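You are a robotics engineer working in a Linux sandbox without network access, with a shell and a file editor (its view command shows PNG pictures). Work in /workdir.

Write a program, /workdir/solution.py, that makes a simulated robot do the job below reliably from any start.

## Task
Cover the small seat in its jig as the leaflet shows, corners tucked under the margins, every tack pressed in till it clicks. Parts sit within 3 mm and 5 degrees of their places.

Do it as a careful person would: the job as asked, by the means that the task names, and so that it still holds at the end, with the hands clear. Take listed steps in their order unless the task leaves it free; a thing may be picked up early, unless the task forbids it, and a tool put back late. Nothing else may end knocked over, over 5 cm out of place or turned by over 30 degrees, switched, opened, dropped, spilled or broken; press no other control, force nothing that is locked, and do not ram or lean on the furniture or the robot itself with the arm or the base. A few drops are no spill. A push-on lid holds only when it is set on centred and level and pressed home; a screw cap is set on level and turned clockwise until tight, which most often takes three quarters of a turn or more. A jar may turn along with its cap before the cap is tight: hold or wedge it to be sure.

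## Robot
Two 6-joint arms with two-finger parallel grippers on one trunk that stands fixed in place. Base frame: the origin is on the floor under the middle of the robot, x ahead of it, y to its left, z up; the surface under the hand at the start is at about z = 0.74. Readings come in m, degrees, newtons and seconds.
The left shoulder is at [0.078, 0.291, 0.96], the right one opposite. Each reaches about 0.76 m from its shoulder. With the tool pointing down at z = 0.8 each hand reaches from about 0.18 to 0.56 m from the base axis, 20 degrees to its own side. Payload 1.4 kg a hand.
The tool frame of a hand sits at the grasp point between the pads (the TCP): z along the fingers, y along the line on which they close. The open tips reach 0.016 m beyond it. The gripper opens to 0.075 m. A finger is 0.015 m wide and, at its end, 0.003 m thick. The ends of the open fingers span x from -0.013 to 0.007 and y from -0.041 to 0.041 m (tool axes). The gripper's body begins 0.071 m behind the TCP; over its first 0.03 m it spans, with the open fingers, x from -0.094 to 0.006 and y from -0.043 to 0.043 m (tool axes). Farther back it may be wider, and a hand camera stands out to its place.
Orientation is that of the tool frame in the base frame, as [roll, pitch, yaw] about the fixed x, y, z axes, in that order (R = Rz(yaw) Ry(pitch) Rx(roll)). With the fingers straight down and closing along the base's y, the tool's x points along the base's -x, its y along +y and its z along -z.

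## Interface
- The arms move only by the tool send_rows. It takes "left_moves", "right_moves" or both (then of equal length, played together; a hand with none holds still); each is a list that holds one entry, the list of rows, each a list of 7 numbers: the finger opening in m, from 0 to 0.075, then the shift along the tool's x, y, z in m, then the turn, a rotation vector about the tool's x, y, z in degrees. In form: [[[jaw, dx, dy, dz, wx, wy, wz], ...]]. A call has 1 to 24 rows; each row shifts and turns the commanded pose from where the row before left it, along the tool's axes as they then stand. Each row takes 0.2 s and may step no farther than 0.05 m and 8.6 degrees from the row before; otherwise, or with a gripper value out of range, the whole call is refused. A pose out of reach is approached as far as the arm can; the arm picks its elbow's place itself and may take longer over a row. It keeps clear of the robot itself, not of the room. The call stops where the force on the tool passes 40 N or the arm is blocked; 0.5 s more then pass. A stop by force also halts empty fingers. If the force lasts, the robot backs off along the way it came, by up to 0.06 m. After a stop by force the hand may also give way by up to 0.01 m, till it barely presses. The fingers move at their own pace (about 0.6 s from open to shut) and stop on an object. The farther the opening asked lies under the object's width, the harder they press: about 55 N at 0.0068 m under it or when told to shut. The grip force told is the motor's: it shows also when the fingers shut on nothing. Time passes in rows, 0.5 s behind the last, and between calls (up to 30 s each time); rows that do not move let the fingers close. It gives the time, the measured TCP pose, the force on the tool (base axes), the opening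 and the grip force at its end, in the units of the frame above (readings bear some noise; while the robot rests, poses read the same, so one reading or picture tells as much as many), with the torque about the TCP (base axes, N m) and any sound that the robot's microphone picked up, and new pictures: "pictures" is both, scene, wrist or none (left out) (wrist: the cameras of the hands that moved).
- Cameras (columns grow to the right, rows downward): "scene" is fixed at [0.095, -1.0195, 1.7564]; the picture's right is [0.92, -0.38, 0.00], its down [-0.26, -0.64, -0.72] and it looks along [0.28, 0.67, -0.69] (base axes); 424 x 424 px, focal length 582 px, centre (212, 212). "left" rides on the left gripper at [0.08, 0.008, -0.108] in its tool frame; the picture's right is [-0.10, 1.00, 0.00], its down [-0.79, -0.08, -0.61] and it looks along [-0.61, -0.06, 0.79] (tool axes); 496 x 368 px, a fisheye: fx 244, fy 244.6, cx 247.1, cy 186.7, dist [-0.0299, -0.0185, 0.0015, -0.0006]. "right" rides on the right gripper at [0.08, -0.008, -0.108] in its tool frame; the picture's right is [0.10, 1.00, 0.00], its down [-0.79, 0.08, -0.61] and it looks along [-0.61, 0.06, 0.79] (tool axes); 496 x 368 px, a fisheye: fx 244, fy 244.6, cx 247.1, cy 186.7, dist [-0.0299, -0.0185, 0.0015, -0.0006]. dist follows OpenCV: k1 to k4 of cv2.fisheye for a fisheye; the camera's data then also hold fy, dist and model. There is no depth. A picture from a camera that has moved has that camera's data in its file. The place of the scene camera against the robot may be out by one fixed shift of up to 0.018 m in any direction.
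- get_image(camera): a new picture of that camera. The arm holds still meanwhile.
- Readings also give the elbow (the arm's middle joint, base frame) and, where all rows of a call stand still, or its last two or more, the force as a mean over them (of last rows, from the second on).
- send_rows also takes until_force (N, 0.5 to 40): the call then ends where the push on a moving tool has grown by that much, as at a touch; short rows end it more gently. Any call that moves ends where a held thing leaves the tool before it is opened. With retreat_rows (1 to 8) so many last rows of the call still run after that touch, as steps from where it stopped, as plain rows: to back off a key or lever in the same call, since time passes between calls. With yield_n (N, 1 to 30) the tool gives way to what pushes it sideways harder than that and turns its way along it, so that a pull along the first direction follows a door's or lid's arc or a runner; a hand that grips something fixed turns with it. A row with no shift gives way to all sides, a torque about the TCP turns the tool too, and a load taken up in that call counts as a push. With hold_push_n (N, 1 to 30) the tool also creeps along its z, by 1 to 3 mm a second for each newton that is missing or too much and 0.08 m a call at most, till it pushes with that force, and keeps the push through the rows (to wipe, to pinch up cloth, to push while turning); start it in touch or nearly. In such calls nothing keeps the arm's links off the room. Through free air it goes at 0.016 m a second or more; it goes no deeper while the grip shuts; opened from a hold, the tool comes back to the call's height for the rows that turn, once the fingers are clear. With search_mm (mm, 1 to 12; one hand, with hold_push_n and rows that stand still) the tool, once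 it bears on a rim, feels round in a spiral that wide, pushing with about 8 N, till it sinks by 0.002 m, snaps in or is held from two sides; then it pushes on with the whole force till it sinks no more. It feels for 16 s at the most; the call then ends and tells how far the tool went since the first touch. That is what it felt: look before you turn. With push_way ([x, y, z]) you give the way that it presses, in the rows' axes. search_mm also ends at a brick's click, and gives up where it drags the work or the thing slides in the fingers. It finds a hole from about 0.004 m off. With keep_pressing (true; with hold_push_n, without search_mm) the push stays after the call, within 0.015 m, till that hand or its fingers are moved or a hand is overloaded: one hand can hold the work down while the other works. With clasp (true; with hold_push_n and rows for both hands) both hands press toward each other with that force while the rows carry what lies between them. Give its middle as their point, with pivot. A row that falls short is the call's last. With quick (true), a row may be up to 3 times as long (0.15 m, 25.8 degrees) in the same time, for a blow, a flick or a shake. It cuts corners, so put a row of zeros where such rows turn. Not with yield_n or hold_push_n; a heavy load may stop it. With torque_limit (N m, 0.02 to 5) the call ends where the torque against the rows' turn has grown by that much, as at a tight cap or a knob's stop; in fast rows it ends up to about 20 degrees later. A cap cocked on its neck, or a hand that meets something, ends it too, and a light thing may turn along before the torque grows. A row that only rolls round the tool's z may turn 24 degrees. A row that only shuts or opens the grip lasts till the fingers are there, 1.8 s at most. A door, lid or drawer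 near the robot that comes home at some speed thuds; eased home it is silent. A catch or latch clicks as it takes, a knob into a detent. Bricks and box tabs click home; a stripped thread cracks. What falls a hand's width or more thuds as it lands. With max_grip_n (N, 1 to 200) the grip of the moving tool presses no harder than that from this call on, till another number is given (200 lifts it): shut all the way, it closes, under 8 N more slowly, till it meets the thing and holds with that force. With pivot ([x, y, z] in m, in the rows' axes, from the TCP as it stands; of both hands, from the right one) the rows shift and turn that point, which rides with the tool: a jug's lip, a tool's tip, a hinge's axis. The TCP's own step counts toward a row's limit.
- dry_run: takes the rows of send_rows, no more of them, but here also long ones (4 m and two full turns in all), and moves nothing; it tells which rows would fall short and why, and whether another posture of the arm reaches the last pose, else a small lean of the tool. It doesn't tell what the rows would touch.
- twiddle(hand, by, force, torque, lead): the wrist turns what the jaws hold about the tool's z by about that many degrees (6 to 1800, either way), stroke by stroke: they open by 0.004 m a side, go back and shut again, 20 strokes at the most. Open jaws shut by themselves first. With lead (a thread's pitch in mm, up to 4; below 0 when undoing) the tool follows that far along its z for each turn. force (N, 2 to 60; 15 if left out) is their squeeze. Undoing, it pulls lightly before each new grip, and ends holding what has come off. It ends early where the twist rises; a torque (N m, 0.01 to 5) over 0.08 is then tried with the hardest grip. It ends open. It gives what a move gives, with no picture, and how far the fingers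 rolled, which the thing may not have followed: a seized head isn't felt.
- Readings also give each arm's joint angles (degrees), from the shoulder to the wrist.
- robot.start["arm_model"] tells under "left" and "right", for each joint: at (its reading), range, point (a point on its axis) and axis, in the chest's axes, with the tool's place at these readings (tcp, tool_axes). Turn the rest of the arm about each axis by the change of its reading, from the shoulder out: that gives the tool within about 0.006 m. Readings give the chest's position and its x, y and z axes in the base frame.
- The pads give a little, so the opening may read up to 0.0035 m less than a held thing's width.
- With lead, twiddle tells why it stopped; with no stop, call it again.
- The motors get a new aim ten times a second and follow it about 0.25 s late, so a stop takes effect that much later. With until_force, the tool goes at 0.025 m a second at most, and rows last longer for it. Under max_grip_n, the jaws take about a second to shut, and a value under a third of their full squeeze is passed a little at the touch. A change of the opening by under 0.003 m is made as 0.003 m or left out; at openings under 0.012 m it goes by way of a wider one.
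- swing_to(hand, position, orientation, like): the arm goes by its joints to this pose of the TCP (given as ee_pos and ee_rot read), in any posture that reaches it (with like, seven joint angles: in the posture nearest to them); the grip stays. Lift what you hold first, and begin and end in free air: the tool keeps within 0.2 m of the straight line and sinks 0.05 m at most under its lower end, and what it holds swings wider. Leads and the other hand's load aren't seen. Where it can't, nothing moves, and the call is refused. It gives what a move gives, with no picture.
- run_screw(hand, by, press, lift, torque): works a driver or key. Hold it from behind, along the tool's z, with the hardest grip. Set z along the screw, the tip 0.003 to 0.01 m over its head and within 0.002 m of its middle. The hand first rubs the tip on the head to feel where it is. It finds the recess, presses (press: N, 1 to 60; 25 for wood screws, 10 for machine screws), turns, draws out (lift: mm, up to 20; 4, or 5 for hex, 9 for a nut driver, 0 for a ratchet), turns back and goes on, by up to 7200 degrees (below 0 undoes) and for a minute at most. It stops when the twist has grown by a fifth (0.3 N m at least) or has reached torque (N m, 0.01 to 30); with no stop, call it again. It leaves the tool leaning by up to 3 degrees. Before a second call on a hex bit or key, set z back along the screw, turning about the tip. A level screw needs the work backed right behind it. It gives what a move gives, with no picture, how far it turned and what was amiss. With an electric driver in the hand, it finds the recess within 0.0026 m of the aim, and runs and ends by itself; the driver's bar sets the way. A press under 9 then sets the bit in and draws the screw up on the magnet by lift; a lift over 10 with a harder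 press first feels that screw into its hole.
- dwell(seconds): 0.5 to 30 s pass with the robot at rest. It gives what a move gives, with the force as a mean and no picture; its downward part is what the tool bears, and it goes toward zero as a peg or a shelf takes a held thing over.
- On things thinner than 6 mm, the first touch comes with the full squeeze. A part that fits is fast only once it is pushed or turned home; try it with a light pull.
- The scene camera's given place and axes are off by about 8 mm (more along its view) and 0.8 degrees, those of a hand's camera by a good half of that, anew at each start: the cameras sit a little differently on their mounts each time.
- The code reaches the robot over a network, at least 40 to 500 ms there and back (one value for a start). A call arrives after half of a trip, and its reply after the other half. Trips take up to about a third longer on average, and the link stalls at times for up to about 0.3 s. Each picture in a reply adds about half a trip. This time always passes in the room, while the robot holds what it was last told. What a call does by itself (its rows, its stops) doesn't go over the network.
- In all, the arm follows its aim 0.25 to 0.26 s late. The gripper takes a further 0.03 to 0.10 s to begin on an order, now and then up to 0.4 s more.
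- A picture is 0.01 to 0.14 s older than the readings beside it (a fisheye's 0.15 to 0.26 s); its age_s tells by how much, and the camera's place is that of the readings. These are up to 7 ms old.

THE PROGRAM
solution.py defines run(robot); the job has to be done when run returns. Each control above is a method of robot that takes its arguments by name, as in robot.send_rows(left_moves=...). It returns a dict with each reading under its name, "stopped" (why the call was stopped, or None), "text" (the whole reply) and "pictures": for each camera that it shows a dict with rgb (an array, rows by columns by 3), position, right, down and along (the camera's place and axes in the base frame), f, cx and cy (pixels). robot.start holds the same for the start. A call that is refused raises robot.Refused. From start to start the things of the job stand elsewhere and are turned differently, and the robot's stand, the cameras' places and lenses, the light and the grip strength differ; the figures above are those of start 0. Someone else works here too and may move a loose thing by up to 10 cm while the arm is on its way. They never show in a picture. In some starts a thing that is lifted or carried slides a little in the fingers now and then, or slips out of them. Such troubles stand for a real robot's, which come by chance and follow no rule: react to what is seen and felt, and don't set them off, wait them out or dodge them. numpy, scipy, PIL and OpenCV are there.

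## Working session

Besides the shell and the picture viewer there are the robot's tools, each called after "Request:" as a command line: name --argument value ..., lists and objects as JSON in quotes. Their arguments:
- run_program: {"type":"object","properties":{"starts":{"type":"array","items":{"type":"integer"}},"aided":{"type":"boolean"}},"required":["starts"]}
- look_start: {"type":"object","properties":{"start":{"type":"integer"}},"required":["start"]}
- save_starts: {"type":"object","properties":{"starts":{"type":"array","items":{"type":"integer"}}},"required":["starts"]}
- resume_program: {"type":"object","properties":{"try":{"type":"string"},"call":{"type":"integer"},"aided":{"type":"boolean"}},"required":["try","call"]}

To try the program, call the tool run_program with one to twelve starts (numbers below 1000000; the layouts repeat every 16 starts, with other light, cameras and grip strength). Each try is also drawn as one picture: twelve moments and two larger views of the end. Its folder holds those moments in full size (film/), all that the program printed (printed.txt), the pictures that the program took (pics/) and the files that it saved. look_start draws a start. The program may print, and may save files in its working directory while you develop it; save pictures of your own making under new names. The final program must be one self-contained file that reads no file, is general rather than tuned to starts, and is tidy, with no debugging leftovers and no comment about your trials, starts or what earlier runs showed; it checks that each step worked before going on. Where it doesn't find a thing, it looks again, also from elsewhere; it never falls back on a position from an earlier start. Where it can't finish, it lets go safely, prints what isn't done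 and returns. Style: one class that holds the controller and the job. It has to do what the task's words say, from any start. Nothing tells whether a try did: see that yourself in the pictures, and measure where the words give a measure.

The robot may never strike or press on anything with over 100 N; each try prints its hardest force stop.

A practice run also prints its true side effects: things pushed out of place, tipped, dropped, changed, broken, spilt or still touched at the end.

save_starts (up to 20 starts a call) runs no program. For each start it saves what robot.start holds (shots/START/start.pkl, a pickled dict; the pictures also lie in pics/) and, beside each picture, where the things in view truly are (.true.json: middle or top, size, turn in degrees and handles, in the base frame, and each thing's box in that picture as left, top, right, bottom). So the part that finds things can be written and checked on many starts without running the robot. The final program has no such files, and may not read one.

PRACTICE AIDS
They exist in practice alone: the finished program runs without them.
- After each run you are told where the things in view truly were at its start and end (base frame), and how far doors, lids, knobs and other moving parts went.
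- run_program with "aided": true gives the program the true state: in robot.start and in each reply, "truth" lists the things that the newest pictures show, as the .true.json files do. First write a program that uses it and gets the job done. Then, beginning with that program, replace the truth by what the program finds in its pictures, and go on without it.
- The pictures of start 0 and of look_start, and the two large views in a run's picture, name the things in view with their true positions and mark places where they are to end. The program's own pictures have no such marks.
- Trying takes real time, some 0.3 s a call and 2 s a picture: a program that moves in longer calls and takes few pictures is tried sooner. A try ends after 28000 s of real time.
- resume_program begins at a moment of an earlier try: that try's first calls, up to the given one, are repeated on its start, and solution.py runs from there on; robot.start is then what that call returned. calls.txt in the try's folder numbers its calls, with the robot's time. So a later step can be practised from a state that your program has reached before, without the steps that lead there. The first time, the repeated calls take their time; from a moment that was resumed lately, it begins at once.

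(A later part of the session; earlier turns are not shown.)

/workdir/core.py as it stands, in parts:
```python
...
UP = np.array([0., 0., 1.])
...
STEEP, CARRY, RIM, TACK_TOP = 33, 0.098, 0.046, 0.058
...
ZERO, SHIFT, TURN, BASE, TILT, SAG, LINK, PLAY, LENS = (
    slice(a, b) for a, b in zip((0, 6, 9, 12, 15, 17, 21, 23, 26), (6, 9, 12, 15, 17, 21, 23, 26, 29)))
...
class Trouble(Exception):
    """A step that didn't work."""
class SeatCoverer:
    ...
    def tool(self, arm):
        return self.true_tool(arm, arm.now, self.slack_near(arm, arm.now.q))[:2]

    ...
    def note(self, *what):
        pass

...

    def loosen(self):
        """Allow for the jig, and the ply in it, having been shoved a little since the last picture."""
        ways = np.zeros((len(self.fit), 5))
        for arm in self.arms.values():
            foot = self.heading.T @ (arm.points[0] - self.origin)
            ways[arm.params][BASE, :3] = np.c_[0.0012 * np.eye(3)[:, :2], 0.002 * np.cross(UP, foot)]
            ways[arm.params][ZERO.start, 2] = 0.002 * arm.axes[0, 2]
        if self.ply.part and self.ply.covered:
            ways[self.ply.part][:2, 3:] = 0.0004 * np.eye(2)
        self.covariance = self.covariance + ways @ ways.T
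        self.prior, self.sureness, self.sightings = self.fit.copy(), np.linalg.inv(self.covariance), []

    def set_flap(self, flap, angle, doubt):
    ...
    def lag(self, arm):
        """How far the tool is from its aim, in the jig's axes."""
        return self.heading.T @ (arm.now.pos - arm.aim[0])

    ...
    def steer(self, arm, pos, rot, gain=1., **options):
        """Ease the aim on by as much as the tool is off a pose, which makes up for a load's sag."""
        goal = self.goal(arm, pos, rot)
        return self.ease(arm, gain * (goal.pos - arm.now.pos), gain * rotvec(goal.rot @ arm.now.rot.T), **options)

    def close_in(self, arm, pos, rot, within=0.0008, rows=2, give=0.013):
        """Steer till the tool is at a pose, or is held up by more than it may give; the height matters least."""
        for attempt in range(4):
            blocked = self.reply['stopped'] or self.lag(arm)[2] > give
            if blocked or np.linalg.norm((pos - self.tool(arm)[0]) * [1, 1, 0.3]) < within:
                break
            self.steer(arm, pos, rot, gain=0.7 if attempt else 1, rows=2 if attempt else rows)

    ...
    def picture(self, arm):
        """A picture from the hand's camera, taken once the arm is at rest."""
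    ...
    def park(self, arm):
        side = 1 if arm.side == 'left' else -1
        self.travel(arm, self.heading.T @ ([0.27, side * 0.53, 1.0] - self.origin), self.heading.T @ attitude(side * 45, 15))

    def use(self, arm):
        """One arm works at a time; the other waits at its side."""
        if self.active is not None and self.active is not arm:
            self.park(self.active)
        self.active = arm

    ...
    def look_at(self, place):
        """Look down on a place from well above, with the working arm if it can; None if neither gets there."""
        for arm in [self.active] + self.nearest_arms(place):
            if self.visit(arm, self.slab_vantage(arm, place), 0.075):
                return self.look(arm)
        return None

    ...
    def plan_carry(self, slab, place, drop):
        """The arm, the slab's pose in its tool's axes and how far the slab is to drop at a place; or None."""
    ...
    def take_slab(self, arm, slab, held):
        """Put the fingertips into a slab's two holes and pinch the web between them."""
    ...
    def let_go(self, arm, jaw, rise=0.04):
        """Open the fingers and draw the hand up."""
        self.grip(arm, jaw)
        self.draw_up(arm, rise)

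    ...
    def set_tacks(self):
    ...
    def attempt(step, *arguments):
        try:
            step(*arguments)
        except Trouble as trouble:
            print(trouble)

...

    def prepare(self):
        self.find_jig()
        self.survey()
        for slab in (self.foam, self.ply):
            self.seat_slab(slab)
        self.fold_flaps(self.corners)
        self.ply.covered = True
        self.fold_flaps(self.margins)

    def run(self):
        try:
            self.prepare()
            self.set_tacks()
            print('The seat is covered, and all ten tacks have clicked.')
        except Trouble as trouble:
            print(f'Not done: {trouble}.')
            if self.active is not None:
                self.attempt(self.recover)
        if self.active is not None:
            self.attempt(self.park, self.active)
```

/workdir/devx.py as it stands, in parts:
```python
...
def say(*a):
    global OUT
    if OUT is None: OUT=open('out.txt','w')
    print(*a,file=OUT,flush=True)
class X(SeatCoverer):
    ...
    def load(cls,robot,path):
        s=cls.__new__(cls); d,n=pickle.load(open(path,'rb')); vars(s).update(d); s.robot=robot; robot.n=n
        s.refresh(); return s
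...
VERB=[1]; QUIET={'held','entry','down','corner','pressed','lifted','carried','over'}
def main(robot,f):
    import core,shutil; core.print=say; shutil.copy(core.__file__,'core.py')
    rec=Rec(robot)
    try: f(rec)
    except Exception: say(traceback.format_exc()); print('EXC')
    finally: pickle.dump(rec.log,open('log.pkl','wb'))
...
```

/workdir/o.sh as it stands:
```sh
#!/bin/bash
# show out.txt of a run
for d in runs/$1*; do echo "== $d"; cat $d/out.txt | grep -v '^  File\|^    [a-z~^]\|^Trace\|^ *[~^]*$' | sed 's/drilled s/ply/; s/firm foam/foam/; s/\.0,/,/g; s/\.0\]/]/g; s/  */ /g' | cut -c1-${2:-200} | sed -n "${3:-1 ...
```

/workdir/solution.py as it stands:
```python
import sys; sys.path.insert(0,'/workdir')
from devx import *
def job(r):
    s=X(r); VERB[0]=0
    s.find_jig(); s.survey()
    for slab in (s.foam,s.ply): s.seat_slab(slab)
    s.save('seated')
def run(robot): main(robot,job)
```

```bash
cd /workdir && python - <<'E'
s=open('core.py').read()
def rep(a,b):
    global s
    assert s.count(a)==1,(a,s.count(a)); s=s.replace(a,b)
old=s[s.index('    def loosen(self):'):s.index('        self.covariance = self.covariance + ways @ ways.T')]
rep(old,'''    def loosen(self):
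        """Allow for the jig, the seat in it and the ply in that having been shoved a little since the last picture."""
        ways, shove = np.zeros((len(self.fit), 7)), 0.0006 if self.ply.covered else 0.0012
        for arm in self.arms.values():
            foot = self.heading.T @ (arm.points[0] - self.origin)
            ways[arm.params][BASE, :3] = np.c_[shove * np.eye(3)[:, :2], 0.002 * np.cross(UP, foot)]
            ways[arm.params][ZERO.start, 2] = 0.002 * arm.axes[0, 2]
        if self.ply.covered:
            ways[self.ply.part][:2, 3:5] = 0.0004 * np.eye(2)
            for part in filter(None, (thing.part for thing in [self.ply] + self.margins)):
                ways[part][:2, 5:] = 0.001 * np.eye(2)
''')
rep('''    def prepare(self):
''','''    def slide_seat(self):
        """Take the ply by its finger holes and slide the whole seat to the middle of the jig."""
        plan = self.plan_carry(self.ply, self.foam.seated * UP, 0.)
        if plan is None:
            raise Trouble('neither arm can take the ply')
        arm, held, _ = plan
        self.use(arm)
        self.take_slab(arm, self.ply, held)
        pos, rot = self.tool(arm)
        offset = np.array([self.fit[self.ply.part][0], (pos + rot @ held.pos)[1], 0.])
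        self.close_in(arm, pos - offset, rot, within=0.0005, rows=4)
        self.note(arm, 'slid', offset, self.tool(arm)[0] - pos)
        for thing in [self.ply] + self.margins:
            self.fit[thing.part][:2] -= offset[:2]

    def centre_seat(self):
        """Folding and pressing shove the seat about in its jig; bring it back, and check the tacks once more."""
        for _ in range(3):
            self.note(self.active, 'found', self.fit[self.ply.part])
            if np.linalg.norm(self.fit[self.ply.part][:2]) < 0.0013:
                break
            self.attempt(self.slide_seat)
            self.let_go(self.active, 0.053)
            self.loosen()
            self.set_tacks()
        if np.linalg.norm(self.fit[self.ply.part][:2]) > 0.003:
            raise Trouble('the seat doesn\\'t sit in the middle of its jig')

    def prepare(self):
''')
rep('''            self.set_tacks()
            print('The seat''','''            self.set_tacks()
            self.centre_seat()
            print('The seat''')
open('core.py','w').write(s)
E
cat > dev_c.py <<'E'
import sys; sys.path.insert(0,'/workdir')
from devx import *
import glob
def job(r):
    t=r.start['time_s']
    for f in glob.glob('/workdir/runs/051_*/end.pkl'):
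        if abs(pickle.load(open(f,'rb'))[0]['reply']['time_s']-t)<0.3: break
    s=X.load(r,f); VERB[0]=0; say(f)
    s.loosen(); s.set_tacks(); s.centre_seat(); s.note(s.active,'found',s.fit[s.ply.part]); s.park(s.active)
def run(robot): main(robot,job)
E
cp dev_c.py solution.py
```

```text
(no output)
```

Request:
resume_program --try "051_start15" --call 587 --aided true

```text
start 15: the program ran to its end; ended at 1438 s after 29 calls; force stops 0; side effects: none; picture: runs/053_start15/film.png
truly, at the start (base frame, m): firm foam slab middle [0.535, 0.225, 0.775], turned -90.0 degrees; drilled seat ply middle [0.535, -0.385, 0.765], turned -90.0 degrees; press tack middle [0.343, -0.112, 0.76], turned 83.0 degrees; press tack middle [0.288, 0.077, 0.748], turned -69.0 degrees; press tack middle [0.311, -0.003, 0.76], turned 161.0 degrees; press tack middle [0.406, 0.181, 0.76], turned -154.0 degrees; press tack middle [0.404, 0.387, 0.748], turned -68.0 degrees; press tack middle [0.337, -0.235, 0.76], turned 92.0 degrees; press tack middle [0.348, -0.071, 0.76], turned -105.0 degrees; press tack middle [0.379, -0.201, 0.76], turned -34.0 degrees; press tack middle [0.416, -0.37, 0.76], turned -18.0 degrees; press tack middle [0.303, -0.387, 0.76], turned -45.0 degrees; front linen margin middle [0.404, -0.08, 0.812], turned to -35.1 degrees (shut -60.0, open 93.0); front right linen corner middle [0.418, -0.197, 0.811], turned to -35.1 degrees (shut -60.0, open 93.0); front left linen corner middle [0.418, 0.037, 0.811], turned to -35.1 degrees (shut -60.0, open 93.0); right linen margin middle [0.51, -0.211, 0.812], turned to -35.1 degrees (shut -60.0, open 93.0)
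truly, at the end (base frame, m): firm foam slab middle [0.512, -0.078, 0.771], turned -90.0 degrees; drilled seat ply middle [0.51, -0.079, 0.79], turned -90.0 degrees; press tack middle [0.586, -0.139, 0.798], turned -136.0 degrees; press tack middle [0.541, 0.022, 0.797], turned 141.0 degrees; press tack middle [0.434, -0.079, 0.797], turned -121.0 degrees; press tack middle [0.481, 0.022, 0.797], turned 121.0 degrees; press tack middle [0.435, -0.019, 0.797], turned -175.0 degrees; press tack middle [0.586, -0.079, 0.797], turned -130.0 degrees; press tack middle [0.54, -0.18, 0.797], turned 167.0 degrees; press tack middle [0.48, -0.18, 0.798], turned 169.0 degrees; press tack middle [0.434, -0.139, 0.798], turned 177.0 degrees; press tack middle [0.587, -0.019, 0.797], turned -178.0 degrees; front right linen corner middle [0.439, -0.176, 0.796], turned to 90.9 degrees (shut -60.0, open 93.0)
truly, parts that move: front linen margin turns from -60 (shut) to 93 (open) degrees: -35.1 at the start, -35.8 to 91.8 on the way, 91.5 at the end; front right linen corner turns from -60 (shut) to 93 (open) degrees: -35.1 at the start, -35.7 to 91.5 on the way, 90.9 at the end; front left linen corner turns from -60 (shut) to 93 (open) degrees: -35.1 at the start, -35.8 to 91.8 on the way, 91.7 at the end; right linen margin turns from -60 (shut) to 93 (open) degrees: -35.1 at the start, -35.9 to 91.6 on the way, 91.5 at the end; left linen margin turns from -60 (shut) to 93 (open) degrees: -35.1 at the start, -35.8 to 92.2 on the way, 92.1 at the end; back left linen corner turns from -60 (shut) to 93 (open) degrees: -35.1 at the start, -35.5 to 91.7 on the way, 90.7 at the end; yellow air stapler magazine slide slides from 0 (shut) to 110 (open) mm: 0 at the start, 0 to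 0 on the way, 0 at the end; yellow air stapler trigger turns from 0 (shut) to 14 (open) degrees: -0 at the start, -0 to -0 on the way, -0 at the end
```

```bash
cd /workdir; ./o.sh 053; python - <<'E'
from devx import *
log=pickle.load(open('runs/053_start15/log.pkl','rb')); J=np.array([.51,-.08])
for n,(_,k,r) in enumerate(log):
    print(n,[(t['name'][:5],((np.array(t['centre'][:2])-J)*1000).round().tolist()) for t in r.get('truth') or [] if any(k in t['name'] for k in ('foam','ply','sewn'))],r['right_width'],r['left_width'])
E
```

```text
== runs/053_start15
/workdir/runs/051_start15/end.pkl
#590 l standing 1 0.79 t 1383 p [-15 2 151] w 0.075
#590 l standing 2 0.77 t 1383 p [-15 2 151] w 0.075
#590 l standing 3 0.84 t 1383 p [-15 2 151] w 0.075
#590 l standing 4 0.93 t 1383 p [-15 2 151] w 0.075
#590 l standing 6 0.53 t 1383 p [-15 2 151] w 0.075
#590 l standing 9 0.91 t 1383 p [-15 2 151] w 0.075
#592 l standing 5 0.88 t 1386 p [-63 43 141] w 0.075
#592 l standing 8 0.73 t 1386 p [-63 43 141] w 0.075
#594 l found [ 0.002 0.0011 0.0432 -0.0009 0.0005 0.0019] t 1388 p [-36 -14 152] w 0.075
 truth [('foam', [2, 2, 19], -90, 0), ('ply', [2, 1, 38], -90, 0)] {'front margin': 91.5, 'front right corner': 90.9, 'right margin': 91.5}
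#607 r slid [0.0023 0.0011 0. ] [-0.002 0.0001 0.0023] t 1423 p [-5 1 51] w 0.026
#611 r standing 0 0.9 t 1428 p [ 8 -36 138] w 0.075
#611 r standing 1 0.83 t 1428 p [ 8 -36 138] w 0.075
#611 r standing 4 0.98 t 1428 p [ 8 -36 138] w 0.075
#611 r standing 5 0.7 t 1428 p [ 8 -36 138] w 0.075
#611 r standing 7 0.87 t 1428 p [ 8 -36 138] w 0.075
#611 r standing 8 0.69 t 1428 p [ 8 -36 138] w 0.075
#611 r standing 9 1.13 t 1428 p [ 8 -36 138] w 0.075
#613 r standing 2 0.88 t 1430 p [ 11 20 143] w 0.075
#613 r standing 6 0.71 t 1430 p [ 11 20 143] w 0.075
#615 r standing 3 1.23 t 1433 p [-29 -16 130] w 0.075
#615 r found [ 0.0004 0.0011 0.0432 -0.0009 0.0005 0.0018] t 1433 p [-29 -16 130] w 0.075
 truth [('foam', [2, 2, 19], -90, 0), ('ply', [0, 1, 38], -90, 0)] {'front margin': 91.5, 'front right corner': 90.9, 'right margin': 91.5}
#615 r found [ 0.0004 0.0011 0.0432 -0.0009 0.0005 0.0018] t 1433 p [-29 -16 130] w 0.075
 truth [('foam', [2, 2, 19], -90, 0), ('ply', [0, 1, 38], -90, 0)] {'front margin': 91.5, 'front right corner': 90.9, 'right margin': 91.5}
0 [('firm ', [2.0, 2.0]), ('drill', [2.0, 1.0])] 0.0 0.075
1 [('firm ', [2.0, 2.0]), ('drill', [2.0, 1.0]), ('sewn ', [2.0, 1.0])] 0.0 0.075
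2 [('firm ', [2.0, 2.0]), ('drill', [2.0, 1.0]), ('sewn ', [2.0, 1.0])] 0.0 0.075
3 [('firm ', [2.0, 2.0]), ('drill', [2.0, 1.0]), ('sewn ', [2.0, 1.0])] 0.0 0.075
4 [('firm ', [2.0, 2.0]), ('drill', [2.0, 1.0]), ('sewn ', [2.0, 1.0])] 0.0 0.075
5 [('firm ', [2.0, 2.0]), ('drill', [2.0, 1.0]), ('sewn ', [2.0, 1.0])] 0.0 0.075
6 [('firm ', [2.0, 2.0]), ('drill', [2.0, 1.0]), ('sewn ', [2.0, 1.0])] 0.0 0.075
7 [('firm ', [2.0, 2.0]), ('drill', [2.0, 1.0]), ('sewn ', [2.0, 1.0])] 0.0 0.075
8 [('firm ', [2.0, 2.0]), ('drill', [2.0, 1.0])] 0.0 0.075
9 [('firm ', [2.0, 2.0]), ('drill', [2.0, 1.0])] 0.0 0.075
10 [('firm ', [2.0, 2.0]), ('drill', [2.0, 1.0]), ('sewn ', [2.0, 1.0])] 0.075 0.075
11 [('firm ', [2.0, 2.0]), ('drill', [2.0, 1.0]), ('sewn ', [2.0, 1.0])] 0.075 0.075
12 [('firm ', [2.0, 2.0]), ('drill', [2.0, 1.0]), ('sewn ', [2.0, 1.0])] 0.055 0.075
13 [('firm ', [2.0, 2.0]), ('drill', [2.0, 1.0]), ('sewn ', [2.0, 1.0])] 0.055 0.075
14 [('firm ', [2.0, 2.0]), ('drill', [2.0, 1.0]), ('sewn ', [2.0, 1.0])] 0.055 0.075
15 [('firm ', [2.0, 2.0]), ('drill', [2.0, 1.0]), ('sewn ', [2.0, 1.0])] 0.055 0.075
16 [('firm ', [2.0, 2.0]), ('drill', [2.0, 1.0]), ('sewn ', [2.0, 1.0])] 0.0276 0.075
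17 [('firm ', [2.0, 2.0]), ('drill', [1.0, 1.0]), ('sewn ', [1.0, 1.0])] 0.0269 0.075
18 [('firm ', [2.0, 2.0]), ('drill', [1.0, 1.0]), ('sewn ', [1.0, 1.0])] 0.0267 0.075
19 [('firm ', [2.0, 2.0]), ('drill', [1.0, 1.0]), ('sewn ', [1.0, 1.0])] 0.0265 0.075
20 [('firm ', [2.0, 2.0]), ('drill', [0.0, 1.0]), ('sewn ', [1.0, 1.0])] 0.026 0.075
21 [('firm ', [2.0, 2.0]), ('drill', [0.0, 1.0]), ('sewn ', [1.0, 1.0])] 0.0531 0.075
22 [('firm ', [2.0, 2.0]), ('drill', [0.0, 1.0]), ('sewn ', [1.0, 1.0])] 0.0531 0.075
23 [('firm ', [2.0, 2.0]), ('drill', [0.0, 1.0])] 0.075 0.075
24 [('firm ', [2.0, 2.0]), ('drill', [0.0, 1.0])] 0.075 0.075
25 [('firm ', [2.0, 2.0]), ('drill', [0.0, 1.0]), ('sewn ', [1.0, 1.0])] 0.075 0.075
26 [('firm ', [2.0, 2.0]), ('drill', [0.0, 1.0]), ('sewn ', [1.0, 1.0])] 0.075 0.075
27 [('firm ', [2.0, 2.0]), ('drill', [0.0, 1.0]), ('sewn ', [1.0, 1.0])] 0.075 0.075
28 [('firm ', [2.0, 2.0]), ('drill', [0.0, 1.0]), ('sewn ', [1.0, 1.0])] 0.075 0.075
29 [('firm ', [2.0, 2.0]), ('drill', [0.0, 1.0])] 0.075 0.075
```

```bash
cd /workdir && cat > dev_c.py <<'E'
import sys; sys.path.insert(0,'/workdir')
from devx import *
import glob
def job(r):
    s=X.load(r,'/workdir/runs/051_start15/end.pkl'); VERB[0]=0
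    J=s.J()[:2]
    def tr(tag):
        T=[t['centre'][:2] for t in r.truth if 'tack' in t['name']]
        say(tag,'tool',((s.tool(arm)[0]-pos)*1000).round(1),'lag',(s.lag(arm)*1000).round(1),'w',arm.width,[(t['name'][:4],((np.array(t['centre'][:2])-J)*1000).round().tolist()) for t in r.truth if any(k in t['name'] for k in ('foam','ply','sewn'))],((np.mean(T,0)-J)*1000).round(1),len(T))
    s.loosen(); s.look_at(RIM*UP)
    s.ply.depth=0.016
    arm,held,_=s.plan_carry(s.ply,s.foam.seated*UP,0.); s.use(arm); s.take_slab(arm,s.ply,held)
    pos,rot=s.tool(arm); offset=np.array([s.fit[s.ply.part][0],(pos+rot@held.pos)[1],0.]); say(offset); tr('grip')
    for i in range(4):
        s.steer(arm,pos-offset+0.001*UP,rot,rows=14,swirl=0.003,pictures='wrist'); tr(i)
    s.let_go(arm,0.053); s.loosen(); s.look_at(RIM*UP); tr('end'); s.note(s.active,'found',s.fit[s.ply.part])
def run(robot): main(robot,job)
E
cp dev_c.py solution.py
```

```text
(no output)
```

Request:
resume_program --try "051_start15" --call 587 --aided true

```text
start 15: the program ran to its end; ended at 1431 s after 20 calls; force stops 0; side effects: none; picture: runs/054_start15/film.png
truly, at the start (base frame, m): firm foam slab middle [0.535, 0.225, 0.775], turned -90.0 degrees; drilled seat ply middle [0.535, -0.385, 0.765], turned -90.0 degrees; press tack middle [0.343, -0.112, 0.76], turned 83.0 degrees; press tack middle [0.288, 0.077, 0.748], turned -69.0 degrees; press tack middle [0.311, -0.003, 0.76], turned 161.0 degrees; press tack middle [0.406, 0.181, 0.76], turned -154.0 degrees; press tack middle [0.404, 0.387, 0.748], turned -68.0 degrees; press tack middle [0.337, -0.235, 0.76], turned 92.0 degrees; press tack middle [0.348, -0.071, 0.76], turned -105.0 degrees; press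 tack middle [0.379, -0.201, 0.76], turned -34.0 degrees; press tack middle [0.416, -0.37, 0.76], turned -18.0 degrees; press tack middle [0.303, -0.387, 0.76], turned -45.0 degrees; front linen margin middle [0.404, -0.08, 0.812], turned to -35.1 degrees (shut -60.0, open 93.0); front right linen corner middle [0.418, -0.197, 0.811], turned to -35.1 degrees (shut -60.0, open 93.0); front left linen corner middle [0.418, 0.037, 0.811], turned to -35.1 degrees (shut -60.0, open 93.0); right linen margin middle [0.51, -0.211, 0.812], turned to -35.1 degrees (shut -60.0, open 93.0)
truly, at the end (base frame, m): firm foam slab middle [0.512, -0.078, 0.771], turned -90.0 degrees; drilled seat ply middle [0.511, -0.078, 0.79], turned -90.0 degrees; press tack middle [0.587, -0.137, 0.798], turned -136.0 degrees; press tack middle [0.54, 0.023, 0.798], turned 141.0 degrees; press tack middle [0.435, -0.078, 0.798], turned -121.0 degrees; press tack middle [0.48, 0.023, 0.798], turned 122.0 degrees; press tack middle [0.434, -0.018, 0.798], turned -175.0 degrees; press tack middle [0.587, -0.077, 0.798], turned -130.0 degrees; press tack middle [0.541, -0.179, 0.797], turned 167.0 degrees; press tack middle [0.481, -0.179, 0.798], turned 169.0 degrees; press tack middle [0.435, -0.138, 0.798], turned 177.0 degrees; press tack middle [0.586, -0.017, 0.798], turned -178.0 degrees; front linen margin middle [0.432, -0.079, 0.798], turned to 91.1 degrees (shut -60.0, open 93.0); back linen margin middle [0.59, -0.078, 0.798], turned to 91.2 degrees (shut -60.0, open 93.0); sewn linen cover middle [0.511, -0.079, 0.774], turned -90.0 degrees; left linen margin middle [0.51, 0.026, 0.798], turned to 91.2 degrees (shut -60.0, open 93.0)
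truly, parts that move: front linen margin turns from -60 (shut) to 93 (open) degrees: -35.1 at the start, -35.1 to 92.2 on the way, 91.1 at the end; front right linen corner turns from -60 (shut) to 93 (open) degrees: -35.1 at the start, -35.1 to 90.9 on the way, 90.9 at the end; front left linen corner turns from -60 (shut) to 93 (open) degrees: -35.1 at the start, -35.1 to 91.7 on the way, 91.7 at the end; right linen margin turns from -60 (shut) to 93 (open) degrees: -35.1 at the start, -35.1 to 91.5 on the way, 91.5 at the end; yellow air stapler magazine slide slides from 0 (shut) to 110 (open) mm: 0 at the start, 0 to 0 on the way, 0 at the end; yellow air stapler trigger turns from 0 (shut) to 14 (open) degrees: -0 at the start, -0 to -0 on the way, -0 at the end; left linen margin turns from -60 (shut) to 93 (open) degrees: 92.2 at the start, 91.2 to 92.2 on the way, 91.2 at the end; back linen margin turns from -60 (shut) to 93 (open) degrees: 91.4 at the start, 91.2 to 91.6 on the way, 91.2 at the end
```

```bash
cd /workdir; ./o.sh 054
```

```text
== runs/054_start15
[0.0024 0.0011 0. ]
grip tool [0. 0. 0.] lag [ 2.8 -0.3 -1.5] w 0.0299 [('firm', [2, 1]), ('dril', [2, 1]), ('sewn', [2, 1])] [2.3 1. ] 10
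0 tool [-2.5 0.3 3.4] lag [2.6 1.1 1. ] w 0.0274 [('firm', [1, 2]), ('dril', [0, 2]), ('sewn', [0, 1])] [0. 2.] 10
1 tool [-3. 0.1 5.4] lag [2. 2.2 5.5] w 0.026 [('firm', [1, 2]), ('dril', [0, 2]), ('sewn', [0, 1])] [0. 2.] 10
2 tool [-2.3 -0.2 6.1] lag [ 2.2 2.9 10.7] w 0.0258 [('firm', [1, 2]), ('dril', [0, 2]), ('sewn', [0, 1])] [0. 2.] 10
3 tool [-2.2 -0.2 5.8] lag [ 2.5 3.7 15.6] w 0.0255 [('firm', [2, 2]), ('dril', [1, 2]), ('sewn', [1, 1])] [0.6 2.3] 10
end tool [-0.9 5.9 85.7] lag [ 2.1 1.2 -0.1] w 0.075 [('firm', [2, 2]), ('dril', [1, 2]), ('sewn', [1, 1])] [0.6 2.3] 10
#607 r found [ 0.0006 0.0021 0.0432 -0.0009 0.0005 0.0019] t 1431 p [ -3 7 131] w 0.075
 truth [('foam', [2, 2, 19], -90, 0), ('ply', [1, 2, 38], -90, 0)] {'front margin': 91.1, 'back margin': 91.2, 'left margin': 91.2}
```

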